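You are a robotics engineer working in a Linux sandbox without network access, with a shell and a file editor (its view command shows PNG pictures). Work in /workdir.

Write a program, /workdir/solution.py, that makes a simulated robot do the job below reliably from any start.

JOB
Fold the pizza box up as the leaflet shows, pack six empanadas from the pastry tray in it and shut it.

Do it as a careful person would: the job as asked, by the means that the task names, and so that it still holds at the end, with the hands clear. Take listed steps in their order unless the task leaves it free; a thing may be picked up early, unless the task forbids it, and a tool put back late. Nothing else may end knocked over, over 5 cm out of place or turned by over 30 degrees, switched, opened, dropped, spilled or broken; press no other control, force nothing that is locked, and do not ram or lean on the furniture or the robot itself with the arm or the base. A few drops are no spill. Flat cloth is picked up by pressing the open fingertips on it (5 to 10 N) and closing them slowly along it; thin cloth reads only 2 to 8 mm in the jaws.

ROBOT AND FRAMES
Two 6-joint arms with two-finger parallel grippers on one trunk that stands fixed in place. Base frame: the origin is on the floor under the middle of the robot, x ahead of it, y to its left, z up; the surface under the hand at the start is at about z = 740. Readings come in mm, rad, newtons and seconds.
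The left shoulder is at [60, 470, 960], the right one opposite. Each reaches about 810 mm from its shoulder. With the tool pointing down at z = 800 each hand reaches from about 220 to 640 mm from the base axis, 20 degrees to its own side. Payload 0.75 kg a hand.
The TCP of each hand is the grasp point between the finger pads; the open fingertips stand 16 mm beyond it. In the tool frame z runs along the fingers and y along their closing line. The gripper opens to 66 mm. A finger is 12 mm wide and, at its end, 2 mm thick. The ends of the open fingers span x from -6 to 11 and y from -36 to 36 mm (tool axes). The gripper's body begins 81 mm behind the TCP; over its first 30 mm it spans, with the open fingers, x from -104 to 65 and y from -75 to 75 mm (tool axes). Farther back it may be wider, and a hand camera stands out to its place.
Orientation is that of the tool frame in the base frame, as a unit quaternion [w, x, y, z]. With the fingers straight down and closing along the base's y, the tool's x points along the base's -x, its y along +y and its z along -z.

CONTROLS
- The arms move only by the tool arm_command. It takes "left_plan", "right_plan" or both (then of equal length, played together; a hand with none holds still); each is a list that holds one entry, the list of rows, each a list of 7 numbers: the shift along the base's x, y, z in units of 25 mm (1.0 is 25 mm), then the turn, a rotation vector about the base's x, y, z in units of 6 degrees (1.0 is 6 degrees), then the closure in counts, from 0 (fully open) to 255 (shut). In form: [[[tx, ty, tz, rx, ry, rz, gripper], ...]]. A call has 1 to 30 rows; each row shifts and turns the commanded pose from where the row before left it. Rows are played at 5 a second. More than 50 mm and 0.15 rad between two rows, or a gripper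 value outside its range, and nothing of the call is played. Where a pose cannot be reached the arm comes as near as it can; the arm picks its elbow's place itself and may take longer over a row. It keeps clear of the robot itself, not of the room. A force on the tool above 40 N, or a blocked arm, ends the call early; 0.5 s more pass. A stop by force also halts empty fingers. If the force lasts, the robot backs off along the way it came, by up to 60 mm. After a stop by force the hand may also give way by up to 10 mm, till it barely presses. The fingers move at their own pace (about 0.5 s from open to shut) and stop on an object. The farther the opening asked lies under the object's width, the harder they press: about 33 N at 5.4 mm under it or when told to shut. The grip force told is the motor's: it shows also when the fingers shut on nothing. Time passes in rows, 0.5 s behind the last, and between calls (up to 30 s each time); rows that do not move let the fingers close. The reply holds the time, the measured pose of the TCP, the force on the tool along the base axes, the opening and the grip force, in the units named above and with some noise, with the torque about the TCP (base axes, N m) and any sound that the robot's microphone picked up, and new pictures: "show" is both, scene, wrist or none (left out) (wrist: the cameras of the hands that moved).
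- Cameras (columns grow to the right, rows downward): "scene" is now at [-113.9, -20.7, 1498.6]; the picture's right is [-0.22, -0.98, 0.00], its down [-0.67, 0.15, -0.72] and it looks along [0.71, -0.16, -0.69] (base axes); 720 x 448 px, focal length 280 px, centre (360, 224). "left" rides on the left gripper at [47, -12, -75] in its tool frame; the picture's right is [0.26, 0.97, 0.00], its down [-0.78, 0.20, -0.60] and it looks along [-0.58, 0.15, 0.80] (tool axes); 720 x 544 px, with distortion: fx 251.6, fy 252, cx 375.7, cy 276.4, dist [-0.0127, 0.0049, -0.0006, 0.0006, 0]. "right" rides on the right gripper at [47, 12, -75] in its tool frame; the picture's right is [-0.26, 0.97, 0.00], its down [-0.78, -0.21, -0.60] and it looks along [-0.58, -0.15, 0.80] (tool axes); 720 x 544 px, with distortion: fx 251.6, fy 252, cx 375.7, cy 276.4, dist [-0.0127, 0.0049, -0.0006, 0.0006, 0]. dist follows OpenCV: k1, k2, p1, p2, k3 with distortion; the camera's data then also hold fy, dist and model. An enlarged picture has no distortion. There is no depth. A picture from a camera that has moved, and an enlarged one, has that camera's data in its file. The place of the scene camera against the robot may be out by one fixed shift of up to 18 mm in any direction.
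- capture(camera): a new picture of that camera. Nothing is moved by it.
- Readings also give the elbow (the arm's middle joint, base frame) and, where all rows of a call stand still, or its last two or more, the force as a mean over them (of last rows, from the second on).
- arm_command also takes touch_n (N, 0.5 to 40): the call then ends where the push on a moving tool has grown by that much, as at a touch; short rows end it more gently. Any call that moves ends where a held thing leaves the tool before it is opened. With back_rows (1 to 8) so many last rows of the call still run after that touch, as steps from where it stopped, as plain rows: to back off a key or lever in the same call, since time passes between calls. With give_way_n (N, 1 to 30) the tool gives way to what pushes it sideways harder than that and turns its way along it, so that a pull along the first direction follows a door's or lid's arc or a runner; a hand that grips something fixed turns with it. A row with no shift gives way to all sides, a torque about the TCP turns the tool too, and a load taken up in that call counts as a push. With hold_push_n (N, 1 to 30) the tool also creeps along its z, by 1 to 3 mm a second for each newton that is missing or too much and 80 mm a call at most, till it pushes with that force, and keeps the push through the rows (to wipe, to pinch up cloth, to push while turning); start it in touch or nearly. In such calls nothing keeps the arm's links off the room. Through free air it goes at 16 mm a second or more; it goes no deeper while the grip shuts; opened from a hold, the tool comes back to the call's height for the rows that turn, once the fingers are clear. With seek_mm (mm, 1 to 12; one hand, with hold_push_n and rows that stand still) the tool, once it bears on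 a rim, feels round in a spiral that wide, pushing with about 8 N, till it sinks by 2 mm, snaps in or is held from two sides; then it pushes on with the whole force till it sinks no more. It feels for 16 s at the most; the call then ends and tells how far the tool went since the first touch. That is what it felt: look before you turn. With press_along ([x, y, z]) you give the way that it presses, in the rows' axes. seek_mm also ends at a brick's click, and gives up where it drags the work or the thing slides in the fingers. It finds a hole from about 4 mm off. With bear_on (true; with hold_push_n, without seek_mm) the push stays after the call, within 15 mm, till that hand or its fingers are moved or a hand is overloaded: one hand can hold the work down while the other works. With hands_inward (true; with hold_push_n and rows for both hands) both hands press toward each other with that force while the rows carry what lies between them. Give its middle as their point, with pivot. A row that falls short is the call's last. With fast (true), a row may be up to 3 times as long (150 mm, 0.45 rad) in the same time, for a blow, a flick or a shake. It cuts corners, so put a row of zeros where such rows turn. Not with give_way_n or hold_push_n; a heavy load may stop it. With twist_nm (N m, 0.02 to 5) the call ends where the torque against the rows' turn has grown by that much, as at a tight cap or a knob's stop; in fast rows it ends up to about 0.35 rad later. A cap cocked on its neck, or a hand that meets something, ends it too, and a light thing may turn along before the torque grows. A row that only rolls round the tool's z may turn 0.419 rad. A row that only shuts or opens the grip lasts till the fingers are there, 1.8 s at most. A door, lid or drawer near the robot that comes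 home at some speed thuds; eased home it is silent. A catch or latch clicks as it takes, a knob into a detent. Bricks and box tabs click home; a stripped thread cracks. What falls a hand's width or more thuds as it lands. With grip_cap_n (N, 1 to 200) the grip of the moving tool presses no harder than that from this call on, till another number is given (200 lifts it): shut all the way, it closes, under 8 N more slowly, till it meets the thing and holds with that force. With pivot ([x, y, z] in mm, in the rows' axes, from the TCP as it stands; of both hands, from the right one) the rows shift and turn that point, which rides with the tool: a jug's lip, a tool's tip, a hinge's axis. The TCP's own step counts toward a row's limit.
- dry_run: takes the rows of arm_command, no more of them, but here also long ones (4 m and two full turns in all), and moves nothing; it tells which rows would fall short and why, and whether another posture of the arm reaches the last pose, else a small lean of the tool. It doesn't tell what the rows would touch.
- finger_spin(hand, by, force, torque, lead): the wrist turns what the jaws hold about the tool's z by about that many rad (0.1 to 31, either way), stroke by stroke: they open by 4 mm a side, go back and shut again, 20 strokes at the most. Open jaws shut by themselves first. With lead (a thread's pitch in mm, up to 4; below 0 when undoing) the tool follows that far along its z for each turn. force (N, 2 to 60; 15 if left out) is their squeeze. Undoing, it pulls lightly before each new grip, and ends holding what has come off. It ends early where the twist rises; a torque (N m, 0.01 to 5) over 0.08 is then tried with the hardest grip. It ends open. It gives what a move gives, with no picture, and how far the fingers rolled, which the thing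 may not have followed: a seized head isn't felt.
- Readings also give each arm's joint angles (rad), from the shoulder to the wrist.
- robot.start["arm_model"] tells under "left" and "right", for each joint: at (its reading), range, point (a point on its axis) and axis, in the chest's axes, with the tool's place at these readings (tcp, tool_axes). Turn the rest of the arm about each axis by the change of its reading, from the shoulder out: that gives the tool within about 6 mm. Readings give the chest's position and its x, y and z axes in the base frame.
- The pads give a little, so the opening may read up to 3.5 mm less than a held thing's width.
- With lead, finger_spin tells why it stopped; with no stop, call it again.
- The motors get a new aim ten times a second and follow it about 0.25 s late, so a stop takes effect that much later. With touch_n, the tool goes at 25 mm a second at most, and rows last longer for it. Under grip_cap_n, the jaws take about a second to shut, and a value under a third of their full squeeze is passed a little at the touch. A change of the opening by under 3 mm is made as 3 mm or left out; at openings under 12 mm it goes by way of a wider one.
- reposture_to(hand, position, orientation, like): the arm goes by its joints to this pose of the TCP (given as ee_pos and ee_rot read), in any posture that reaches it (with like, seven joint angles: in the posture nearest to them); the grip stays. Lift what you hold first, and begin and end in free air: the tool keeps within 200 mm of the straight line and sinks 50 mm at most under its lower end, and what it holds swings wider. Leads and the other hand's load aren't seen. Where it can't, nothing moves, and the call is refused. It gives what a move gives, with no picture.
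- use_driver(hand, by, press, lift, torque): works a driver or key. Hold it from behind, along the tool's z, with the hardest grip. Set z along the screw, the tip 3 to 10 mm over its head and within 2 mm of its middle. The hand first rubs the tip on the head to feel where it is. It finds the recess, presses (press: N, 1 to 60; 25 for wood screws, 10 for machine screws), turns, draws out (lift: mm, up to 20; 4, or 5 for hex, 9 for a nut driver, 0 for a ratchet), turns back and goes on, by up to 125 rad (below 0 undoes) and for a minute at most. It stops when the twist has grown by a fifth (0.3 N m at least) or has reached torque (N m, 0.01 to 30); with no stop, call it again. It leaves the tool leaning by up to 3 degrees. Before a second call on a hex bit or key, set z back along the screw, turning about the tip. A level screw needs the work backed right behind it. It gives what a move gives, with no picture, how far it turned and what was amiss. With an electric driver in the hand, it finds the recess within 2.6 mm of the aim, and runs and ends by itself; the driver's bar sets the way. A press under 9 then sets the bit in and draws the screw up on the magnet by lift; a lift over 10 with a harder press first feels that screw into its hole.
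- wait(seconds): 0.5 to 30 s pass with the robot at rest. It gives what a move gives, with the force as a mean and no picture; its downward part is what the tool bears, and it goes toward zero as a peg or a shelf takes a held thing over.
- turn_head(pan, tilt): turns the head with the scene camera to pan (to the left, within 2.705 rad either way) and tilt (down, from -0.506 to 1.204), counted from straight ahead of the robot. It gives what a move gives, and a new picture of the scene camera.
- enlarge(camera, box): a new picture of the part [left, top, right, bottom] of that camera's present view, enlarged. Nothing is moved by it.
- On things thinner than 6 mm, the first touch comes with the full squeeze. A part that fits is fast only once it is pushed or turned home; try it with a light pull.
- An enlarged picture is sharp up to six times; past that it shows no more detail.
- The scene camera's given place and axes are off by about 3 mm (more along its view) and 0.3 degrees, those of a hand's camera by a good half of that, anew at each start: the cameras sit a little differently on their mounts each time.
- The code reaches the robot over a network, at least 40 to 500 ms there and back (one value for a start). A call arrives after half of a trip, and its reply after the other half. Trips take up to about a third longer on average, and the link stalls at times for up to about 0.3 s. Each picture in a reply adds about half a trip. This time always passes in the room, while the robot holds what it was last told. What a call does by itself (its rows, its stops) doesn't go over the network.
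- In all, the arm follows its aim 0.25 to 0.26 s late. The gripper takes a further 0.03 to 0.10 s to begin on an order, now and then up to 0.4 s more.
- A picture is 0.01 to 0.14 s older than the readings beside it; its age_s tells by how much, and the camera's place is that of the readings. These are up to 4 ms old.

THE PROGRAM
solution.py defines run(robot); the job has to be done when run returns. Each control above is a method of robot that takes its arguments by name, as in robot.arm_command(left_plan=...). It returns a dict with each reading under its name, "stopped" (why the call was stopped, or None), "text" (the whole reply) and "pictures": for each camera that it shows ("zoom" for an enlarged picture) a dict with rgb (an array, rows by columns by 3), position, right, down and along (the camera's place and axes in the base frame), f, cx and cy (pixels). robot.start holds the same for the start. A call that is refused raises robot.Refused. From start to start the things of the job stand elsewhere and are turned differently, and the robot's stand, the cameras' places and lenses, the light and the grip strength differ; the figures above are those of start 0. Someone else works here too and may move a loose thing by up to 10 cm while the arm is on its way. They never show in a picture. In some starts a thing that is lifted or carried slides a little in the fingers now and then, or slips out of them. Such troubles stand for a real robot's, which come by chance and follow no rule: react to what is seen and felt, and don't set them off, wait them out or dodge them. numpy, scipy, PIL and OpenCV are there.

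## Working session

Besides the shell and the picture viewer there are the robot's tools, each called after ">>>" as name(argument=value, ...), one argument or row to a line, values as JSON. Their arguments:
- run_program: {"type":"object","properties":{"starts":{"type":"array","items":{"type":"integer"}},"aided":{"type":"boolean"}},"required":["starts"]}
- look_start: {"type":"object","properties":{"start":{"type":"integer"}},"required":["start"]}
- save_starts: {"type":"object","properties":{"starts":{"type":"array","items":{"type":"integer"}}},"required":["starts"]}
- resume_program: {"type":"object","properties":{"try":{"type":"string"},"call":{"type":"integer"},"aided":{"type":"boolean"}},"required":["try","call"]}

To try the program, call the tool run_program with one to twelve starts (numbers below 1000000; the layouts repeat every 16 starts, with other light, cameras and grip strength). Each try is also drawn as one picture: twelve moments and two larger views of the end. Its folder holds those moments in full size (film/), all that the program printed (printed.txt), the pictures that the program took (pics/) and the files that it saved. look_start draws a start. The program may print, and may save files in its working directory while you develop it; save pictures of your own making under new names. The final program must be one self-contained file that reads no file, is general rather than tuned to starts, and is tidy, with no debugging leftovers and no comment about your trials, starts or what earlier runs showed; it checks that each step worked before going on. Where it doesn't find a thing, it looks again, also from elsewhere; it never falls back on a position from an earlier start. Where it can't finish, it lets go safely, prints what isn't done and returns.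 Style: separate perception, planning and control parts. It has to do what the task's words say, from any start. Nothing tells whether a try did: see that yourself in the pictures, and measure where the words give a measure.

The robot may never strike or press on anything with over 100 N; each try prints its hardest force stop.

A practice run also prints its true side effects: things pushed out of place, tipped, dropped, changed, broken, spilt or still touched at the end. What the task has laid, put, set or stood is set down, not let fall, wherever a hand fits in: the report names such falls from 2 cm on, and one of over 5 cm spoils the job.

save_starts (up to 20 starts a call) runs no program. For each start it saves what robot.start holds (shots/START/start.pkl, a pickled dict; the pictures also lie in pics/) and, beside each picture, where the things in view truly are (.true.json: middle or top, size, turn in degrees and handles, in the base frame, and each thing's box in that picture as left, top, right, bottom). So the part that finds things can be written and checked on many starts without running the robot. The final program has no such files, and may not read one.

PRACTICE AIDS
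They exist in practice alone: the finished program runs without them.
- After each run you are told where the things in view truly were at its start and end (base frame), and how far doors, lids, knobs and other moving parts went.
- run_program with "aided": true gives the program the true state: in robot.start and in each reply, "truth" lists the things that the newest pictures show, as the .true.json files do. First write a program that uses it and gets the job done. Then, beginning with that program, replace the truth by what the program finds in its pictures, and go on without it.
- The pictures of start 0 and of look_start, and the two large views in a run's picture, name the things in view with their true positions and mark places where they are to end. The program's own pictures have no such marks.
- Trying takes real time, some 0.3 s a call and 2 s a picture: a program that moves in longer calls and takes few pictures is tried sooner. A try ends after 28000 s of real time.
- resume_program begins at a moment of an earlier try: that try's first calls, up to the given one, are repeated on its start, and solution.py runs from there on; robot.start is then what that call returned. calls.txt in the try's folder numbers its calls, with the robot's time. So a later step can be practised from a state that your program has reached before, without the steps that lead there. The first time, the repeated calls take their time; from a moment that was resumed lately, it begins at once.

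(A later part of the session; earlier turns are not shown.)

```bash
cd /workdir && cat src/70_job.py
```

```text
# =============================================================================
# Job
# =============================================================================

LOCKED = dict.fromkeys(("far side", "near side", "far front ear", "near front ear",
                        "front wall", "wall top", "inner wall"), 90.0)
HELD = 25.0         # the least opening of a hand with an empanada in it
RAISED = 13.0       # the least angle of the open lid at which a finger gets under it


def about(angle, reach, step=3.0):
    return angle + np.arange(-reach, reach + 0.1, step)


class Job:
    """The steps of the work. Each looks, acts, and looks again to see whether it is done."""

    def __init__(self, robot):
        self.link = Link(robot)
        self.left, self.right = self.link.arms
        self.camera = SceneCamera(self.link)
        self.box = self.tray = self.room = None
        self.packed, self.blocked = [], False

    def steps(self):
        return [("finding the box, the tray and the leaflet", self.survey),
                ("folding the side walls up", self.fold_sides),
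                ("turning the ears in", self.fold_ears),
                ("creasing the front wall's top", self.crease_top),
                ("folding the front wall up and over and locking its tabs", self.fold_front),
                ("folding the flap and raising the back wall", self.fold_lid),
                ("folding the wings in", self.fold_wings),
                ("packing six empanadas", self.pack),
                ("shutting the lid", self.shut)]

    # ---- looking ------------------------------------------------------------

    def look(self, arm=None, *folds, slack=5):
        """Brings the box model up to date; the hand's camera, if used, also corrects its arm.
        Tells whether the box was where it had been, and the arms did not have to clear the view."""
        if 2 < lid_slope(self.box) < 45 and not any("lid" in angles for angles in folds):
            folds = ({"back wall": about(self.box["back wall"], 3),
                      "lid": about(self.box["lid"], 9, 1.5)}, *folds)
        for attempt in range(3):
            if attempt:
                self.park()
                arm = None
            scene = self.camera.enlarge(np.vstack(self.box.outlines()), 45 + 60 * attempt)
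            shot = arm and arm.shoot()
            wrist = arm and arm.model.camera(shot)
            box, seen = track(self.box, scene, wrist, folds)
            moved = drift(self.box, box)
            if agreement(box, scene) > (0.33 if moved < slack else 0.45):
                if arm and agreement(box, seen) > 0.5 and norm(seen.position - wrist.position) < 8:
                    arm.learn([(shot, seen)])
                self.box = box
                return moved < slack + 6 and not attempt
        raise Failure("the box cannot be made out")

    def confirm(self, arm, *folds, slack=5):
        """A last look before a hand goes in; ends the attempt if things are not as they were."""
        if not self.look(arm, *folds, slack=slack):
            raise Blocked("the box is not where it was")

    def calibrate(self, arm):
        """Learns what an arm's readings are out by from its camera's views of the box."""
        shots = []
        for _ in range(2):
            for pose in viewpoints(arm.hand, self.box):
                if arm.model.solve(pose) is not None:
                    arm.travel(pose, hold=2)
                    shot = arm.shoot()
                    self.look()
                    shots.append((shot, self.box))
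            for doubt in (6, 3, 1.5):
                views = [(shot, box, align(box, arm.model.camera(shot), doubt)) for shot, box in shots]
                arm.model.samples = []
                arm.learn([(shot, seen) for shot, box, seen in views if agreement(box, seen) > 0.6])
            if len(arm.model.samples) >= 5:
                arm.cast += colour_cast(self.box, [seen for _, _, seen in views])
                return
        raise Failure(f"the {arm.hand} hand's camera does not make out the box")

    def look_at_tray(self):
        for attempt in range(3):
            if attempt:
                self.park()
            tray = find_tray(self.camera.enlarge(TRAY_SIDE, 100 * attempt), self.box)
            if tray is not None:
                self.tray = tray
                return
        raise Failure("the tray with the empanadas cannot be made out")

    def survey(self):
        self.park()
        for pan, tilt in ((-0.2, 0.85), (-0.45, 0.95), (0.05, 0.75)):
            view = self.camera.turn(pan, tilt)
            self.box = self.camera.calibrate(slide(Box(420.0, -300.0, 0.0), view, 300, 180)[0])
            if agreement(self.box, self.camera.show(self.box)) > 0.6:
                break
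            self.camera.error[:] = 0
        else:
            raise Failure("the flat box cannot be made out")
        self.calibrate(self.right)
        shift = np.r_[-self.right.model.base[:2], 0]
        self.right.model.shift(shift)
        self.camera.error[:3] += shift
        self.park()
        self.look()
        self.camera.cast += colour_cast(self.box, [self.camera.show(self.box)])
        self.room = find_room(self.camera.enlarge(FAR_SIDE_OF_TABLE, 0), self.box)
        self.look_at_tray()

    # ---- moving about -------------------------------------------------------

    def park(self, *arms):
        for arm in arms or (self.right, self.left):
            if norm(arm.goal.point - PARKED[arm.hand].point) > 40:
                self.let_go(arm)
                arm.rise(130)
                arm.travel(PARKED[arm.hand])

    def let_go(self, *arms):
        """Opens hands that are down at the work a little, draws them back and lifts them clear."""
        for arm in arms or (self.right, self.left):
            with suppress(Failure, self.link.robot.Refused):
                if arm.goal.point[2] < TABLE + 80:
                    loose = shifted(arm.goal, 3 * UP, min(OPEN, arm.gap + 14))
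                    arm.push(loose, hold=3)
                    arm.push(shifted(loose, -60 * loose.axes[:, 2]))
            with suppress(Failure, self.link.robot.Refused):
                if arm.goal.point[2] < TABLE + 129:
                    arm.rise(130)

    def insist(self, attempt, tries, trouble):
        """Repeats an attempt till it tells that its aim is reached; backs off where it is blocked."""
        for count in range(tries):
            try:
                done, self.blocked = attempt(count), False
            except Blocked:
                done, self.blocked = False, True
                self.let_go()
                with suppress(Failure):
                    self.look()
            if done:
                return
        raise Failure(trouble)

    def way_to(self, stand, reach, turn):
        return plan_drag(self.box, stands(self.room, self.tray)[stand], reach, turn)

    def misplaced(self, stand, reach, turn):
        """Whether the box has strayed too far; less will do where a hand has just been blocked."""
        return self.way_to(stand, *((10, 4) if self.blocked else (reach, turn))) is not None

    def place(self, stand, reach=9, turn=3.0):
        """Drags the box with a fingertip till it stands square at its place for some work."""
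        arm = self.right

        def drag(count):
            ease = 1 + max(0, count - 3) / 5
            way = self.way_to(stand, reach * ease, turn * ease)
            if way is None:
                return True
            box, (spot, goal) = self.box, way
            arm.travel(drag_pose(box, spot, 70 + 4 * lid_slope(box)))
            if self.look():
                arm.move(drag_pose(box, spot, 12))
                arm.push(drag_pose(box, spot, 1), drag_pose(box, spot, 0, 7), step=5, hold=0)
                level = arm.fingertip()[2] - TABLE - CARD
                arm.push(drag_pose(box, spot, level, 10), drag_pose(goal, spot, level, 10),
                         drag_pose(goal, spot, level), drag_pose(goal, spot, 70), step=10)
                self.box = box.changed({name: (box[name] + goal[name]) / 2 for name in PLACE})
                self.look()
            return False

        self.insist(drag, 14, "the box cannot be dragged into place")

    # ---- folding ------------------------------------------------------------

    def fold_over(self, stroke, squeeze):
        """Sets the inner fingertip on the card, feeling for its level, and folds the panel over.
        Gives the panel's angle and the hand's roll at the end, and whether the hand got there."""
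        arm, finger = self.right, stroke.hinge.finger
        arm.travel(stroke.above(stroke.height, aside=-stroke.berth))
        arm.move(stroke.above(15, aside=-stroke.berth), stroke.above(14))
        arm.push(stroke.above(3), stroke.above(-0.5), stroke.above(-0.5, push=9), step=4)
        x, stroke.level = stroke.hinge.local(arm.fingertip(finger))
        stroke.inset = min(stroke.inset + 1, x)
        going = arm.attempt(*stroke.grip(), hold=3, grip_cap_n=squeeze)
        x, _ = stroke.hinge.local(arm.fingertip(finger))
        stroke.inset = min(stroke.inset, x + 1)
        poses, end, roll = stroke.fold()
        return end, roll, going and arm.attempt(*poses)

    def stroke(self, crease, aim, squeeze, lean):
        """Makes one stroke. Tells whether that was meant to fold the panel all the way to aim."""
        arm, stroke = self.right, Stroke(self.box, crease, aim, lean)
        end, roll, through = self.fold_over(stroke, squeeze if stroke.angle < 30 else 12)
        if through:
            self.link.wait(crease.hold if end >= aim - 1 else 1.5)
            with suppress(Blocked):
                arm.push(*stroke.release(end, roll), hold=0)
        arm.move(stroke.hover(), hold=2, grip_cap_n=200)
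        return end >= aim - 1

    def fold(self, crease, stand):
        """Strokes a panel up till it rests at its goal."""
        aim, complete = crease.aim, False
        grips = itertools.cycle(((10, 6), (11, 6), (10, 7), (12, 7), (9, 6)))

        def attempt(_):
            nonlocal aim, complete
            self.right.travel(Stroke(self.box, crease, aim).hover(), hold=2)
            self.look(self.right, {crease.panel: np.arange(-3, 126, 3.0)})
            angle = self.box[crease.panel]
            if angle >= crease.goal:
                return True
            if self.misplaced(stand, 26, 7):
                self.place(stand)
                return False
            if complete and angle > crease.goal - 10:
                aim = min(aim + 6, 168)
            complete = self.stroke(crease, aim, *next(grips))
            return False

        self.place(stand)
        self.insist(attempt, 30, f"the {crease.panel} does not stay folded")

    def fold_sides(self):
        self.fold(FAR_SIDE, "far side")
        self.fold(NEAR_SIDE, "near side")

    def turn_ear(self, ear, count):
        arm, side, (aim, goal) = self.right, PANELS[ear].parent, EARS[ear]
        stand, turn = ("far ears", 13) if "far" in ear else ("near side", 8)
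        if self.misplaced(stand, 24, turn):
            self.place(stand)
        arm.travel(ear_pose(self.box, ear, self.box[ear], 26, 53), hold=2)
        self.confirm(arm, {side: about(self.box[side], 12)}, {ear: about(self.box[ear], 24)})
        box, angle = self.box, self.box[ear]
        aim, goal = min(aim + 4 * count, 166), goal - max(0, count - 2)
        if angle >= goal:
            return True
        arm.move(ear_pose(box, ear, angle, 26, 38))
        arm.move(ear_pose(box, ear, angle, 26))
        arm.push(ear_pose(box, ear, angle, 0), hold=3, grip_cap_n=15)
        arm.push(*(ear_pose(box, ear, a, 0, push=4) for a in np.linspace(angle, aim, 16)), turn=8)
        self.link.wait(5 + 5 * count)
        arm.push(*(ear_pose(box, ear, a, 0) for a in np.linspace(aim, 0.6 * aim, 6)),
                 ear_pose(box, ear, 0.6 * aim, 22), turn=8, grip_cap_n=200)
        arm.move(ear_pose(box, ear, 0.6 * aim, 22, 53), hold=2)
        self.look(arm, {ear: np.arange(-30, 121, 3.0)}, {side: about(box[side], 12)})
        return self.box[ear] >= goal

    def fold_ears(self):
        for ear in EARS:
            self.insist(partial(self.turn_ear, ear), 6, f"the {ear} does not stay in")

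    def raise_front(self):
        """The right hand folds the front wall upright and holds it till the left has it pinned."""
        left, right = self.left, self.right
        right.travel(Stroke(self.box, FRONT_WALL, FRONT_WALL.aim).hover())
        left.travel(pinning_pose(self.box, 80, back=130))
        self.confirm(right)
        stroke = Stroke(self.box, FRONT_WALL, FRONT_WALL.aim)
        end, roll, through = self.fold_over(stroke, 18)
        if not (through and right.attempt(*(stroke.folding(end, more, 3)
                                            for more in np.linspace(roll, stroke.ROLL, 8)))):
            raise Blocked("the front wall has slipped")
        self.box = self.box.changed({"front wall": 90.0, "wall top": min(self.box["wall top"], 95)})
        left.move(pinning_pose(self.box, 45), hold=2)
        self.confirm(left, {"wall top": about(self.box["wall top"], 15)})
        box = self.box
        left.move(pinning_pose(box, 16))
        left.push(pinning_pose(box, 3), pinning_pose(box, 0, 22), step=4, hold=2)
        right.push(stroke.above(0, stroke.ROLL, right.gap + 4, 12),
                   stroke.above(0, stroke.ROLL, right.gap + 4),
                   *(stroke.above(height, stroke.ROLL, OPEN, aside=aside)
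                     for aside, height in ((11, 1), (23, 13), (62, 40))), hold=0, grip_cap_n=200)
        if left.fingertip()[2] < TABLE + WALL - 15:
            self.let_go(left)
            raise Blocked("the front wall has sprung back")
        right.move(right_hinge(box).pose(41, 85, 0, 56))

    def push_inner_wall(self):
        """The right hand takes over from the left, and squeezes the inner wall to the front wall."""
        left, right = self.left, self.right
        hinge = right_hinge(self.box)
        right.move(hinge.pose(41, 56, 0, 56))
        right.push(*(hinge.pose(x, z, 0, gap, (0, -push)) for x, z, gap, push in (
            (41, 42, 56, 4), (40, 36, 50, 10), (38, 30, 42, 12), (35, 26, 37, 11))), step=6, hold=2)
        left.push(pinning_pose(self.box, 0), pinning_pose(self.box, 25, back=15),
                  pinning_pose(self.box, 90, back=130))
        hinge = front_hinge(self.box, 80)
        for x, z, gap, push in ((33, 22, 36, 7), (30, 15, 32, 9), (26, 11, 28, 11), (23, 9, 25, 11)):
            right.push(hinge.pose(x, z, 0, gap, (0, -push), gap - 3), step=6, turn=3, hold=2)
        right.push(hinge.pose(22, 9, 0, 23, (0, -10), 0), hold=4)
        self.seat_tabs(hinge)

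    def seat_tabs(self, hinge):
        """Rocks the hand that pinches front wall and inner wall till they come together. It then
        bears down and eases the pinch, so that the tabs creep back till they drop into their slots.
        """
        arm = self.right
        for roll in (-8, -16, -8, 0) * 4:
            gap = arm.gap
            if gap < 13:
                break
            arm.push(hinge.pose(gap * cos(roll) - 1.5, 8 - gap * sin(roll), roll, gap, (0, -6), 0),
                     hold=4)
        x, z = hinge.local(arm.fingertip(hinge.finger))
        for squeeze in (200, 24, 18, 14, 10, 7, 4):
            arm.push(hinge.pose(x, z, 0, 8, (0, -14), 0), hold=2, grip_cap_n=squeeze)
        arm.push(shifted(arm.goal, 0, 30), hold=2, grip_cap_n=200)
        arm.rise(HOVER + TIP)

    def lock_tabs(self, along):
        """Pinches the inner wall upright over its slots and presses it down till both tabs click."""
        arm = self.right
        self.box = self.box.changed(LOCKED)
        arm.travel(front_hinge(self.box, along).pose(20, HOVER, 0, 30), hold=2)
        self.look(arm)
        hinge = front_hinge(self.box, along)
        for height in (HOVER, 26, 14):
            arm.move(hinge.pose(20, height, 0, 30))
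        arm.push(hinge.pose(8, 14, 0, 8, asked=0), hold=6)
        self.seat_tabs(hinge)
        self.look(arm)
        hinge = front_hinge(self.box, along)
        arm.move(hinge.pose(4, 70, 0, 0), hold=2)
        arm.move(hinge.pose(4, 60, 0, 0))
        for push in (6, 13, 20):
            if self.link.clicks < 2:
                arm.push(hinge.pose(4, 53, 0, 0, (0, -push)), hold=4)
        arm.push(hinge.pose(4, 53, 0, 0), hinge.pose(4, 90, 0, 0))

    def crease_top(self):
        self.look_at_tray()
        self.fold(WALL_TOP, "wall top")
        self.place("front wall")
        self.park(self.right)
        self.calibrate(self.left)

    def front_is_up(self):
        self.box = self.box.changed(LOCKED)
        self.look(None, {"front wall": np.arange(36, 91, 6.0), "wall top": np.arange(56, 137, 8.0),
                         "inner wall": (0,)}, {"far side": (80, 83, 86)}, {"near side": (80, 83, 86)})
        up = self.box["front wall"] > 70
        self.box = self.box.changed(LOCKED if up else {
            "wall top": self.box["wall top"] + self.box["inner wall"], "inner wall": 0})
        return up

    def fold_front(self):
        def attempt(count):
            if count:
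                self.park()
            if not (count and self.front_is_up()):
                self.link.clicks = 0
                self.fold(FRONT_WALL, "front wall")
                self.place("front wall", 14, 5)
                self.raise_front()
                if self.front_is_up():
                    self.push_inner_wall()
                return False
            self.lock_tabs((-60, 0, 60)[count % 3])
            return self.link.clicks >= 2

        self.insist(attempt, 9, "the front wall's tabs do not click home")
        self.look()

    def hold_box(self):
        """The left hand presses the box down where it is to be packed, unless it does already."""
        left = self.left
        if left.goal.wrench.any():
            return
        self.place("packing")
        self.right.travel(flap_pose(self.box, 26, 90))
        left.travel(holding_pose(self.box, 70), hold=2)
        self.confirm(left)
        left.move(holding_pose(self.box, 12))
        left.push(holding_pose(self.box, 0), holding_pose(self.box, 0, 16), step=4)

    def lift_lid(self, top):
        """Takes the lid by its flap and lifts it so far that the back wall's crease takes a set."""
        arm = self.right
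        arm.travel(flap_pose(self.box, 26, 90), hold=2)
        self.confirm(arm, {"flap": about(self.box["flap"], 12)})
        box, slope = self.box, lid_slope(self.box)
        arm.move(flap_pose(box, 26, 32))
        arm.move(flap_pose(box, 26))
        arm.push(flap_pose(box, 0), hold=5, grip_cap_n=10)
        if arm.gap < 1:
            raise Blocked("the flap is not in the grip")
        arm.push(*(flap_pose(box, 0, 0, a - slope) for a in np.linspace(slope, top, 14)), step=12)
        self.link.wait(8)
        arm.push(*(flap_pose(box, 0, 0, a - slope) for a in np.linspace(top, 20, 8)))
        arm.push(flap_pose(box, 26, 0, 19 - slope), hold=2, grip_cap_n=200)
        arm.move(flap_pose(box, 26, 70, 19 - slope))
        self.box = box.changed({"back wall": 10.0, "lid": 10.0})
        self.look(None, {"back wall": np.arange(0, 25, 4.0), "lid": np.arange(-3, 28, 1.5)})

    def fork_wing(self, wing):
        """Gets a finger under a wing of the raised lid and gives the wing its first bend."""
        arm = self.right
        arm.travel(fork_pose(self.box, wing, -25, 125))
        arm.move(fork_pose(self.box, wing, -25, 70), hold=2)
        self.confirm(arm)
        box = self.box
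        for back in (36, 0):
            arm.move(fork_pose(box, wing, -25, back))
        arm.push(*(fork_pose(box, wing, angle) for angle in range(-15, 56, 5)), grip_cap_n=20)
        self.link.wait(8)
        arm.push(*(fork_pose(box, wing, angle) for angle in range(45, -16, -10)), grip_cap_n=200)
        arm.move(fork_pose(box, wing, -15, 125), hold=2)
        self.look(arm, {wing: np.arange(-6, 60, 3.0)}, {"flap": about(box["flap"], 15)})

    def raise_back(self):
        """Raises back wall and lid till they stand clear of the table, with the wings started."""
        def attempt(count):
            flat = [wing for wing in ("far wing", "near wing") if self.box[wing] < 11]
            if lid_slope(self.box) >= RAISED and not flat:
                return True
            self.hold_box()
            if lid_slope(self.box) < RAISED:
                self.lift_lid(min(62 + 5 * count, 85))
            else:
                self.fork_wing(flat[0])
            return False

        self.insist(attempt, 12, "back wall and wings do not stay raised")
        self.park(self.left)

    def fold_lid(self):
        self.look_at_tray()
        self.fold(LID_FLAP, "packing")
        self.raise_back()

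    def fold_wings(self):
        self.fold(FAR_WING, "lid")
        self.fold(NEAR_WING, "lid")
        self.look_at_tray()
        self.place("packing")
        self.raise_back()

    # ---- packing ------------------------------------------------------------

    def grip(self, arm):
        """Shuts the fingers too gently to dent pastry. Gives the opening at which they come to rest."""
        shut = shifted(arm.goal, 0, 0)
        arm.push(shut, hold=9, grip_cap_n=4)
        for _ in range(4):
            gap = arm.gap
            arm.push(shut, grip_cap_n=4)
            if abs(arm.gap - gap) < 0.5:
                break
        arm.push(shut, hold=4, grip_cap_n=6)
        return arm.gap

    def bring(self, arm, way, place):
        """Tells whether the empanada in the hand has come the way and rests at the place."""
        with suppress(Blocked):
            arm.move(*way, step=32, turn=8)
            return arm.gap > HELD and arm.lower(shifted(place, 0, 0), 15, -12) < 16 and arm.gap > HELD
        return False

    def carry(self, arm, empanada, target, haul, approach):
        """Takes an empanada to a place, after a closer look at it. Tells whether it got there."""
        _, pick, place = plan_carry(arm, empanada, target, haul, self.room)
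        arm.travel(shifted(pick, 75 * UP), hold=2)
        found = [e._replace(floor=empanada.floor)
                 for e in find_empanadas(arm.view(), empanada.centre, 120)
                 if norm(e.centre - empanada.centre) < 35]
        plan = found and plan_carry(arm, found[0], target, haul, self.room)
        if not plan:
            return False
        pick, place = shifted(plan[1], 0, min(approach.gap, plan[1].gap)), plan[2]
        way = carry_path(self.box, pick, place, haul)
        arm.travel(shifted(pick, 75 * UP))
        arrived = False
        top = 39 if empanada.floor > TABLE + CARD else 57
        if (arm.lower(pick, top, approach.bottom) < 13
                and approach.narrowest < self.grip(arm) < haul.widest):
            arrived = self.bring(arm, way, place)
            if not arrived and arm.gap > HELD:
                reached = np.argmin([norm(pose.point - arm.goal.point) for pose in way])
                self.bring(arm, way[reached::-1], pick)
        arm.push(shifted(arm.goal, 0, np.clip(arm.gap + 6, 56, OPEN)), hold=2, grip_cap_n=200)
        arm.rise(105)
        return arrived

    def look_for_empanadas(self):
        """Checks those that have been packed. Gives those astray in the box, and those outside it."""
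        self.park(self.left)
        self.right.travel(overview_pose(self.box), hold=2)
        self.look()
        self.right.travel(overview_pose(self.box))
        box, close, wide = self.box, self.right.view(), self.camera.enlarge(TRAY_SIDE, 40)
        self.packed = [slot for slot in self.packed if covered(close, slot_place(box, slot)) > 0.6]
        strays = [e for e in find_boxed(close, box)
                  if all(norm(e.centre - slot_place(box, slot).centre) > 25 for slot in self.packed)]
        tray = find_tray(wide, box)
        self.tray = self.tray if tray is None else tray
        loose = find_loose(wide, box, self.tray) or find_loose(close, box, self.tray)
        missing = max(0, len(SLOTS) - len(self.packed) - len(strays))
        if missing and not loose:
            self.left.travel(tray_view_pose(self.tray), hold=2)
            loose = find_loose(self.left.view(), box, self.tray)
            self.park(self.left)
        return strays, loose[:missing]

    def pack(self):
        misses = 0

        def attempt(_):
            nonlocal misses
            strays, loose = self.look_for_empanadas()
            enough = len(self.packed) + len(strays) >= len(SLOTS)
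            turn, style = divmod(misses, len(APPROACHES))
            if enough and (turn or not strays):
                return True
            free = {slot: slot_place(self.box, slot) for slot in SLOTS if slot not in self.packed}
            carries = plan_packing(self.left, self.right, strays, loose, free.values(),
                                   self.tray, self.room)
            misses += 1
            for arm, empanada, target, haul in list(itertools.islice(carries, turn + 1))[-1:]:
                if self.carry(arm, empanada, target, haul, APPROACHES[style]):
                    self.packed += [slot for slot, place in free.items() if place is target]
                    misses = 0
            return False

        self.insist(attempt, 32, "not all six empanadas are in the box")

    # ---- shutting -----------------------------------------------------------

    def brace(self):
        self.left.travel(bracing_pose(self.box, 70))
        self.left.move(bracing_pose(self.box, 16))
        self.left.push(bracing_pose(self.box), step=6)

    def bring_lid_over(self):
        """The right hand pushes on the lid close to its crease, so that the back wall is what gives,
        till that stands upright. Its tip then slides outward and swings the lid over till it is ajar.
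        """
        left, right, box = self.left, self.right, self.box
        self.brace()
        (first, *free), touching = lid_entry(box)
        right.travel(first)
        for pose in free:
            right.move(pose)
        right.push(*touching, step=15)
        right.push(*(lid_pose(box, *values) for values in (
            (18, 60, 22, 3), (32, 60, 22, 5), (46, 60, 22, 5), (70, 50, 30, 6))), step=5)
        right.push(lid_pose(box, 90, 42, 36, 8), step=5)
        left.push(bracing_pose(box, push=5))
        self.link.wait(20)
        right.push(lid_pose(box, 90, 53, 50, 6), lid_pose(box, 90, AJAR - 5, 72, 3),
                   lid_pose(box, 90, AJAR - 2.5, 95, 2), step=5)
        self.box = box.changed({"back wall": 90.0, "lid": float(AJAR)})

    def tuck_and_press(self):
        """The left hand guides the flap inside the front wall while the right presses the lid home."""
        left, right = self.left, self.right
        left.move(bracing_pose(self.box, 70))
        left.travel(tuck_pose(self.box, self.box["flap"], -20, 45), hold=2)
        self.confirm(left, {"back wall": np.arange(20, 91, 5.0), "lid": np.arange(50, 125, 2.0)},
                     {"flap": about(self.box["flap"], 15)}, slack=20)
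        box, flap = self.box, self.box["flap"]
        if box["back wall"] < 72:
            raise Blocked("the back wall is not upright")
        for clear in (25, 8, 2):
            left.move(tuck_pose(box, flap, clear=clear))
        for angle in (70, 80, 90, 100):
            if angle > flap:
                left.push(tuck_pose(box, angle, push=min(5, (angle - 50) / 6)), step=4)
        for lid, push in ((72, 3), (76, 5), (80, 6), (83, 6)):
            right.push(lid_pose(box, 90, lid, 92, push), step=4)
        left.move(shifted(left.goal, box.axes @ [0, 12, 4]), shifted(left.goal, box.axes @ [0, 70, 40]))
        self.brace()
        right.push(lid_pose(box, 90, 90, 95, 5), lid_pose(box, 90, 90, 150, 6), step=6, hold=3)
        right.push(lid_pose(box, 90, 90, 150), lid_pose(box, 90, 80, 150), lid_pose(box, 90, 50, 150))

    def look_at_lid(self):
        self.park()
        self.link.wait(5)
        self.box = self.box.changed({"back wall": 90.0, "lid": 90.0})
        self.look(None, {"back wall": np.arange(14, 95, 4.0), "lid": np.arange(-4, 97, 2.0)})
        return self.box["back wall"] > 78 and lid_slope(self.box) > 174

    def shut(self):
        def attempt(_):
            with suppress(Blocked):
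                self.bring_lid_over()
                self.tuck_and_press()
            self.let_go()
            return self.look_at_lid()

        self.insist(attempt, 4, "the lid does not stay shut")


def run(robot):
    job = Job(robot)
    steps = job.steps()
    for index, (_, step) in enumerate(steps):
        try:
            step()
        except (Failure, robot.Refused) as trouble:
            job.let_go()
            print(f"Stopped, as {trouble}. Not done:", "; ".join(name for name, _ in steps[index:]))
            return
    print("The box is folded, holds six empanadas and is shut.")
```

```bash
cd /workdir && cat src/60_plan.py
```

```text
# =============================================================================
# Planning
# =============================================================================

HOVER = 75.0
PARKED = {"left": Pose(np.array([270.0, 560, 990]), rz(-90) @ DOWN, OPEN),
          "right": Pose(np.array([280.0, -720, 1000]), DOWN, OPEN)}

# Hand poses for learning what an arm's readings are out by: place in the box frame, and turns.
VIEWPOINTS = {
    "right": [((-60, -120, 240), 5, 5, 0), ((-30, -100, 115), 10, -10, 100),
              ((-80, -120, 110), 30, 20, 35), ((-30, 95, 120), 0, 30, 10),
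              ((40, 60, 120), -30, -20, -35), ((20, -20, 130), 25, -20, -80),
              ((60, -190, 125), 15, 0, -85)],
    "left": [((-40, 250, 145), -20, 10, -40), ((-80, 170, 125), -25, 0, -50),
             ((-5, 295, 235), -55, -15, -100), ((10, 155, 140), -40, -15, -120),
             ((0, 230, 150), -50, 20, -125), ((-10, 225, 220), -15, -25, -200),
             ((-30, 265, 130), -15, -20, -180)]}


def viewpoints(hand, box):
    origin = np.array([np.clip(box["x"], 370, 440), box["y"], TABLE])
    return [Pose(origin + place, rx(a) @ ry(b) @ rz(c) @ DOWN, OPEN)
            for place, a, b, c in VIEWPOINTS[hand]]


def stands(room, tray):
    """Where the box should stand for each part of the work: in reach, clear of leaflet and tray."""
    edge = float(tray[:, 1].min())
    return {"far side": (min(420, room - 202), min(-340, edge - 245)),
            "near side": (min(445, room - 134), min(-340, edge - 245)),
            "far ears": (min(410, room - 235), min(-370, edge - 245)),
            "wall top": (392, min(-305, edge - 245)),
            "front wall": (403, min(-262, edge - 188)),
            "lid": (min(425, room - 138), -335),
            "packing": (405, min(-215, edge - 138))}


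def plan_drag(box, stand, reach, turn):
    """The spot of the card for a fingertip to drag next, and the box as it should then stand;
    None if it stands within reach of its place and is turned by less than turn."""
    away = norm(box.origin[:2] - stand)
    if abs(box["yaw"]) > turn and away < 60 + 10 * abs(box["yaw"]) and lid_slope(box) < 4:
        spot = np.clip(330 - box.at(0, -345, 0)[0], -98, 98), -345
        turned = box.changed({"yaw": box["yaw"] - np.clip(1.6 * box["yaw"], -16, 16)})
        x, y, _ = turned.origin + box.at(0, 60, 0) - turned.at(0, 60, 0)
        return spot, turned.changed({"x": x, "y": y})
    if away > reach:
        x, y = box.origin[:2] + (stand - box.origin[:2]) * (1.05 + 3 / away)
        return (0, -75), box.changed({"x": x, "y": y})
    return None


def drag_pose(box, spot, height, push=0):
    return tip_pose(box.at(*spot, CARD + height), ry(6) @ rz(90) @ DOWN, 0, -push * UP)


class Hinge:
    """Hand poses in the upright plane across a crease: x runs inward from it, and z up."""

    def __init__(self, box, x, y, heading, finger, tilt=0):
        self.origin, self.axes = box.at(x, y, 0), box.axes @ rz(heading)
        self.tilted, self.finger = box.axes @ ry(tilt) @ rz(heading), finger

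    def pose(self, x, z, roll, gap, force=(0, 0), asked=None, outer=False):
        """Has the inner (or outer) fingertip at x, z, with the hand leaning inward by roll."""
        axes = self.tilted @ ry(roll) @ rz(-90 * self.finger) @ DOWN
        return tip_pose(self.origin + self.axes @ [x, 0, z], axes, gap,
                        self.axes @ [force[0], 0, force[1]],
                        -self.finger if outer else self.finger, asked)

    def local(self, point):
        return ((point - self.origin) @ self.axes)[[0, 2]]


# A crease that is folded by strokes: where the hand works on it, the panel's length, which finger
# is the inner one, the angle to rest at, the angle to fold to, for how long it is held there,
# how far inside the crease the inner finger may stand, and how high the hand comes in.
Crease = namedtuple("Crease", "panel x y heading length finger goal aim hold inset hover",
                    defaults=(HOVER,))
FAR_SIDE = Crease("far side", SIDE_X, 60, 180, SIDE, 1, 82, 145, 15, 42)
NEAR_SIDE = Crease("near side", -SIDE_X, 45, 0, SIDE, -1, 82, 145, 15, 42)
WALL_TOP = Crease("wall top", 0, TOP_Y, -90, TOP + INNER, -1, 63, 110, 15, 42)
FRONT_WALL = Crease("front wall", 35, WALL_Y, -90, WALL + 3.5, -1, 44, 91, 8, 42, 100)
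FAR_WING = Crease("far wing", WING_X, -330, 180, WING, -1, 90, 158, 12, 46)
NEAR_WING = Crease("near wing", -WING_X, -330, 0, WING, 1, 90, 158, 12, 46)
LID_FLAP = Crease("flap", 0, FLAP_Y, 90, FLAP, 1, 52, 104, 8, 46)


class Stroke:
    """One finger holds the card down inside a crease and the other bears on the panel's edge;
    the hand then rolls about the first fingertip, which lifts the edge, and the jaws fold it over.
    """

    PUSH, ROLL = 21.0, 45

    def __init__(self, box, crease, aim, lean=0):
        """lean is the force with which the hand also pushes a low panel's edge inward."""
        self.hinge = Hinge(box, crease.x, crease.y, crease.heading, crease.finger)
        self.length, self.aim, self.level = crease.length, aim, CARD + 1.5
        self.angle = float(np.clip(box[crease.panel], 0, 88))
        self.roll, self.lean = -2.8 if self.angle < 20 else -1.0, lean if self.angle < 30 else 0
        self.inset = min(crease.inset, 62 - self.span(0, self.angle, self.roll))
        slack = 4 if self.angle < 30 else 6
        self.gap, self.berth = min(OPEN, self.span(self.inset, self.angle, self.roll) + slack), 0
        if crease is FRONT_WALL:    # its bent top may overhang it; the hand comes down beyond that
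            overhang = WALL * cos(self.angle) + (TOP + INNER) * cos(self.angle + box["wall top"])
            self.inset = min(self.inset, OPEN - overhang)
            self.berth = max(0, self.inset + overhang + 12 - OPEN)
        turn, shift = box.frame(PANELS[crease.panel].parent)
        self.height = crease.hover + (turn @ [crease.x, crease.y, 0] + shift)[2] - TABLE

    def span(self, inset, angle, roll):
        """The opening at which the outer finger meets the panel's edge."""
        return (inset * cos(roll) + self.length * cos(angle - roll)
                + CARD / 2 * (sin(angle - roll) - sin(roll)))

    def lifted(self, roll):
        """The panel's angle after the hand has rolled this far with the edge stuck to the pad."""
        rise = self.length * sin(self.angle - self.roll) + self.inset * (sin(roll) - sin(self.roll))
        return roll + np.degrees(np.arcsin(min(rise / self.length, 0.985)))

    def above(self, height, roll=None, gap=None, push=0, aside=0):
        return self.hinge.pose(self.inset + aside, self.level + height,
                               self.roll if roll is None else roll,
                               self.gap if gap is None else gap, (0, -push))

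    def hover(self):
        return self.above(self.height, 0, OPEN)

    def folding(self, angle, roll, squeeze):
        """Holds the panel at an angle, asking for an opening that is too small by squeeze."""
        if angle - roll <= 90:
            gap = self.span(self.inset, angle, roll)
            force = np.interp(roll, [28, 40], [self.lean, 0]), -self.PUSH
            return self.hinge.pose(self.inset, self.level, roll, gap, force, max(0, gap - squeeze))
        lever = self.inset * sin(roll) / sin(angle - roll)
        gap = self.inset * cos(roll) + lever * cos(angle - roll) + 0.5
        push = self.PUSH * np.interp(angle, [135, 160], [1, 0.6])
        inner = self.hinge.pose(self.inset, self.level, roll, gap, (0, -push), max(0, gap - squeeze))
        outer = self.hinge.pose(0, 0, roll, gap, (0, 250 / lever * cos(angle)), outer=True)
        return inner._replace(wrench=inner.wrench + outer.wrench)

    def grip(self):
        """The poses that press the card down, bring the outer pad to the edge and lean on it."""
        pressed = self.above(0, push=self.PUSH)
        gripped = self.folding(self.angle, self.roll, 9 if self.angle < 50 else 2)
        return pressed, gripped._replace(wrench=pressed.wrench), gripped

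    def fold(self):
        """The poses of the fold, and the angle and roll at its end."""
        last = self.ROLL
        while last > 20 and self.lifted(last) > self.aim:
            last -= 1
        count = 24 if self.angle < 30 else 12
        rolls = np.linspace(self.roll, last, count + 1)[1:]
        angles = np.array([self.lifted(roll) for roll in rolls])
        if angles[-1] - last > 52:
            angles += (min(self.aim, last + 90) - angles[-1]) * np.linspace(0, 1, count) ** 3
        reserve = 3 + np.clip(self.inset, 6, 20) * cos(rolls)
        reserve *= np.interp(angles - rolls, [40, 65], [1, 0])
        poses = [self.folding(*values) for values in zip(angles, rolls, 3 + reserve)]
        end = angles[-1]
        if last + 89 <= end < self.aim and self.inset > 28:
            poses += [self.folding(angle, last, 3) for angle in np.linspace(end, self.aim, 4)[1:]]
            end = self.aim
        return poses, end, last

    def release(self, end, last):
        roll = last - (20 if end < 100 else 35)
        angle = max(end - 25, 0) if end < 50 else 0.55 * end
        gap = min(OPEN, self.span(self.inset, angle, roll) + 10)
        self.lean = 0
        unfolding = [self.folding(last + 90, last, 2)] if end > last + 93 else []
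        return [*unfolding, self.folding(angle, roll, 0),
                self.above(0, roll, gap, 0.6 * self.PUSH), self.above(0, roll, gap),
                self.above(8, roll, gap), self.above(8, min(roll, 10), min(OPEN, gap + 8))]


# For each ear, the angle to turn it to and the angle to rest at. The back ears have to come fully
# square: standing out over the back wall, they would wedge it.
EARS = {"near front ear": (149, 76), "near back ear": (157, 86),
        "far back ear": (157, 86), "far front ear": (149, 76)}


def ear_pose(box, ear, angle, gap, lift=0, push=0):
    """The fingers astride an ear that is turned in by this angle."""
    side, end = 1 if "far" in ear else -1, 1 if "front" in ear else -1
    axes = box.axes @ ry(side * (90 - box[PANELS[ear].parent])) @ rz(side * end * angle)
    tip = box.at(side * SIDE_X, end * EAR_Y, CARD / 2) + axes @ [0, 45 * end, 27 + lift]
    return tip_pose(tip, axes @ rz(-90 * side * end) @ DOWN, gap, -push * UP)


def front_hinge(box, along, finger=-1, tilt=0):
    return Hinge(box, along, WALL_Y, -90, finger, tilt)


def left_hinge(box):
    return front_hinge(box, -55, 1, -14)


def right_hinge(box):
    return front_hinge(box, 80, -1, 12)


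def pinning_pose(box, height, push=0, back=0):
    """The shut left hand on the folded-over top of the upright front wall, to keep it up."""
    return left_hinge(box).pose(14.5 - back, WALL + 4 + height, -36, 0, (0.3 * push, -push))


def holding_pose(box, height, push=0):
    """The shut left hand on top of the front wall, to hold the box down."""
    return tip_pose(box.at(-30, WALL_Y - 7.5, WALL + 6 + height),
                    box.axes @ rx(-33) @ rz(-90) @ DOWN, 0, -push * UP)


def lid_slope(box):
    return box["back wall"] + box["lid"]


def flap_pose(box, gap, back=0, rise=0):
    """The right hand astride the flap, with lid and back wall raised further by the angle rise."""
    turn, shift = box.changed({"back wall": box["back wall"] + rise}).frame("flap")
    return tip_pose(turn @ [0, FLAP_Y - 17 - back, CARD / 2] + shift, turn @ rx(90) @ DOWN, gap)


def fork_pose(box, wing, angle, back=0):
    """The right hand as a fork on the raised lid: one fingertip on the lid beside a wing's crease,
    and the other finger under the wing's end, which it holds at this angle."""
    side, slope, lever, depth = np.sign(PANELS[wing].hinge[0]), 38, 25, 19
    across = 3 + lever * cos(angle)
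    below = 6 + (depth * sin(slope) + CARD + 4 - lever * sin(angle)) / cos(slope)
    y = -358.5 + (below - 6) * sin(slope) + depth * cos(slope)
    turn, shift = box.frame("lid")
    twist = np.degrees(np.arctan2(below, across))
    axes = turn @ rx(90 - slope) @ rz(-90 - side * twist) @ DOWN
    return tip_pose(turn @ [side * (WING_X - 3), y, CARD + 4] + shift - back * axes[:, 2], axes,
                    np.hypot(across, below), finger=-side)


def on_lid(wall, lid, reach):
    """The point (Y, z) of the lid that lies this far from its crease."""
    return np.array([-WALL_Y, CARD / 2]) + WALL * swing(wall) + reach * swing(wall + lid)


def behind_pose(box, spot, lean=45, force=(0, 0)):
    """The shut right hand, coming from behind the box, with its tip at a point (Y, z)."""
    return tip_pose(box.at(0, *spot), box.axes @ rx(lean) @ rz(90) @ DOWN, 0, box.axes @ [0, *force])


def lid_pose(box, wall, lid, reach, push=0):
    """The right hand's tip on the outside of the lid."""
    outward = swing(wall + lid - 90)
    return behind_pose(box, on_lid(wall, lid, reach) + 2 * outward,
                       np.interp(wall + lid, [100, 150], [45, 30]), -push * outward)


def lid_entry(box):
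    """Poses in free air, then poses in touch, that take the right hand's tip to the foot of the
    lid. The lid, which it first lifts if that is low, then leans on the back of the hand."""
    wall, lid, foot = box["back wall"], box["lid"], behind_pose(box, [-175, 38])
    y, z = on_lid(wall, lid, LID)
    if wall + lid > 58:
        return [behind_pose(box, [min(y, -160) - 60, height]) for height in (190, 38)], [foot]
    return ([behind_pose(box, spot)
             for spot in ([y - 60, z + 108], [y - 42, z + 8], [y + 15, max(z - 47, 12)])],
            [lid_pose(box, 0.7 * slope, 0.3 * slope, 188)
             for slope in np.linspace(wall + lid - 6, 75, 9)]
            + [behind_pose(box, spot, 60) for spot in ([-140, 194], [-148, 90])] + [foot])


def bracing_pose(box, clear=0, push=0):
    """The shut left hand's tip against the front wall, so that the box cannot slide forward."""
    return tip_pose(box.at(0, WALL_Y + 4 + clear, 32 + 0.8 * clear), box.axes @ rx(-48) @ DOWN, 0,
                    box.axes @ [0, -push, 0])


AJAR = 68


def tuck_pose(box, flap, depth=28, clear=0, push=0):
    """The shut left hand's slanted side against the flap's edge, with the lid ajar."""
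    y, z = on_lid(90, AJAR, LID) + FLAP * swing(90 + AJAR + flap)
    tip = box.at(-40, y + 3.5 + clear - depth * np.tan(np.radians(10)), z - depth)
    return tip_pose(tip, box.axes @ rx(-30) @ DOWN, 0, box.axes @ [0, -push, 0])


SLOTS = [(x, y) for y in (-60, -2, 56) for x in (52, -52)]
BODY = np.array(list(itertools.product((-104, 65), (-75, 75), (-81, -111))), float)
TIPS = np.array(list(itertools.product((-6, 11), (-31, 31), (TIP,))), float)
OVER_TRAY, OVER_OTHERS, OVER_WALL = 14.0, 44.0, 72.0

# A way of carrying: how far the hand may tilt and how askew it may grip, the widest opening at
# which that grip counts as sound, how high the hand's body has to stay where it sets down, and how
# high it lifts. Tilted and askew grips hold less well, so they only serve to shift things on the tray.
Haul = namedtuple("Haul", "tilt skew widest clearance lift")
INTO_BOX, ON_TRAY = Haul(0, 0, 49, 60, OVER_OTHERS), Haul(18, 24, 54, 42, OVER_OTHERS)

# Ways of gripping an empanada, the later ones for where it has turned over or something is in the
# way: how far the fingers are open, how far above the grip pose they stop at the latest, and the
# narrowest opening at which the grip counts as sound.
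Approach = namedtuple("Approach", "gap bottom narrowest")
APPROACHES = (Approach(OPEN, -12, 41.5), Approach(56, -12, 29), Approach(58, 4, 41.5),
              Approach(53, 7, 41.5))


def slot_place(box, slot):
    return Empanada(box.at(*slot, 0)[:2], box["yaw"], TABLE + CARD)


def overview_pose(box):
    """The right hand where its camera looks into the box, and the head's camera past it."""
    return Pose(np.array([np.clip(box["x"] - 40, 330, 420), min(box["y"], -200), 1010]), DOWN, OPEN)


def tray_view_pose(tray):
    """The left hand where its camera looks down on the tray."""
    spot = np.clip(tray.mean(axis=0), [320, 120], [420, 400])
    return Pose(np.r_[spot, TABLE + 220], rz(-90) @ DOWN, OPEN)


def grip_pose(empanada, spin, lean, tilt):
    """The fingers astride an empanada, their tips just clear of what it lies on."""
    axes = rz(empanada.yaw + spin) @ ry(lean) @ rx(tilt) @ DOWN
    height = empanada.floor + 3.5 - 0.06 * abs(tilt) - (TIPS @ axes[2]).min()
    point = np.array([*empanada.centre, height])
    return Pose(point - np.array([*axes[:2, 2], 0]) * (height - empanada.floor - 12) / -axes[2, 2],
                axes, OPEN - abs(tilt) / 2)


def allowed(arm, pose, height, room):
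    """The joints for a pose if the arm has it to spare and the hand's body is clear, else None."""
    body = pose.point + BODY @ pose.axes.T
    if body[:, 2].min() < TABLE + height or (body[:, 0] > room + 0.45 * (body[:, 2] - TABLE)).any():
        return None
    joints = arm.model.solve(pose)
    if joints is None or joints[2] < 0.68 or joints[4] < 0.2 or abs(joints[[3, 5]]).max() > 2.8:
        return None
    point, axes, _, _ = forward(arm.hand, joints)
    away, aside = np.degrees(np.arcsin([-axes[0, 2], abs(axes[1, 2])]))
    plate = np.interp(away, [-30, 0, 8, 24], [300, 255, 231, 215]) + aside * (0.4 if away > 0 else 0)
    return joints if point[0] + 8 * axes[0, 2] > plate else None


def plan_carry(arm, source, target, haul, room):
    """The easiest pair of grip poses, with its cost, for taking an empanada to a place; or None."""
    def grips(thing, skew, height):
        poses = (grip_pose(thing, spin + skew, lean, tilt) for spin in (0, 180))
        return [(pose, joints) for pose in poses
                if (joints := allowed(arm, pose, height, room)) is not None]

    best = None
    for effort, lean, tilt, skew in sorted(
            (abs(lean) + 5 * abs(tilt) + 1.5 * abs(skew), lean, tilt, skew)
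            for lean in range(-36, 37, 4) for tilt in range(-haul.tilt, haul.tilt + 1, 6)
            for skew in range(-haul.skew, haul.skew + 1, 8)):
        if best and effort > best[0] - 10:
            break
        for pick, a in grips(source, skew, ON_TRAY.clearance):
            for place, b in grips(target, 0, haul.clearance):
                cost = effort + 5 * abs(a - b).sum() + 3 * (abs(a[5]) + abs(b[5]))
                turn = np.degrees(max(norm(rotvec(pick.axes @ place.axes.T)), abs(a[5] - b[5])))
                if turn < 150 and (best is None or cost < best[0]):
                    best = cost, pick, place
    return best


def carry_path(box, pick, place, haul):
    """From over pick to over place, low down except where the way crosses a wall of the box."""
    spin, way = rotvec(place.axes @ pick.axes.T), place.point - pick.point
    high = OVER_WALL if haul is INTO_BOX else haul.lift
    poses = []
    for t in np.linspace(0, 1, int(norm(way) / 25) + 2):
        x, y, _ = box.local(pick.point + t * way)
        lift = np.interp(max(abs(x) - SIDE_X, y - WALL_Y), [-72, -58, 65, 95],
                         [haul.lift, high, high, haul.lift])
        poses.append(Pose(pick.point + t * way + lift * UP, rotation(t * spin) @ pick.axes, 0))
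    return poses


def crowded(spot, size, others):
    """Whether an oblong of this size round a spot overlaps any of the other empanadas."""
    return any(cv2.rotatedRectangleIntersection((tuple(spot.centre), size, spot.yaw),
                                                (tuple(e.centre), (95, 47), e.yaw))[0]
               for e in others)


def shifting(source, target, others):
    """How to shift an empanada on the tray: just clear of it where no other lies in the way."""
    way = [Empanada(source.centre + t * (target.centre - source.centre),
                    source.yaw + t * wrap(target.yaw - source.yaw, 180)) for t in np.linspace(0, 1, 12)]
    blocked = source.floor < target.floor or any(crowded(spot, (108, 66), others) for spot in way)
    return ON_TRAY if blocked else ON_TRAY._replace(lift=OVER_TRAY)


def free_spots(tray, others):
    """Places on the tray with room for an empanada and the fingers."""
    spots = []
    for side in (tray[1] - tray[0], tray[2] - tray[1]):
        yaw = float(np.degrees(np.arctan2(side[1], side[0])))
        axes = rz(yaw)[:2, :2]
        low, high = (tray @ axes).min(axis=0) + [60, 48], (tray @ axes).max(axis=0) - [60, 48]
        for spot in itertools.product(*np.linspace(low, high, 7).T):
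            spots.append(Empanada(axes @ spot, yaw))
    return [spot for spot in spots if not crowded(spot, (108, 88), others)]


def plan_packing(left, right, strays, loose, targets, tray, room):
    """Yields carries (arm, empanada, place, haul), the best first: one astray in the box to a place
    of its own; a loose one into the box; a loose one to a spot that the right hand reaches easily."""
    loose = sorted(loose, key=lambda e: norm(e.centre - shoulder("right")[:2]))
    waiting = []
    for empanada in strays + loose:
        others = [other for other in strays + loose if other is not empanada]
        target = next((place for place in targets if not crowded(place, (98, 56), others)), None)
        if target and plan_carry(right, empanada, target, INTO_BOX, room):
            yield right, empanada, target, INTO_BOX
        if target and not any(empanada is stray for stray in strays):
            waiting.append((empanada, others, target))
    for empanada, others, target in waiting:
        spots = [(plan[0], spot) for spot in free_spots(tray, others)
                 if (plan := plan_carry(right, spot, target, INTO_BOX, room))]
        ways = [(onward + plan[0], arm, spot)
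                for onward, spot in sorted(spots, key=itemgetter(0))[:20] for arm in (left, right)
                if (plan := plan_carry(arm, empanada, spot, ON_TRAY, room))]
        if ways:
            _, arm, spot = min(ways, key=itemgetter(0))
            yield arm, empanada, spot, shifting(empanada, spot, others)
```

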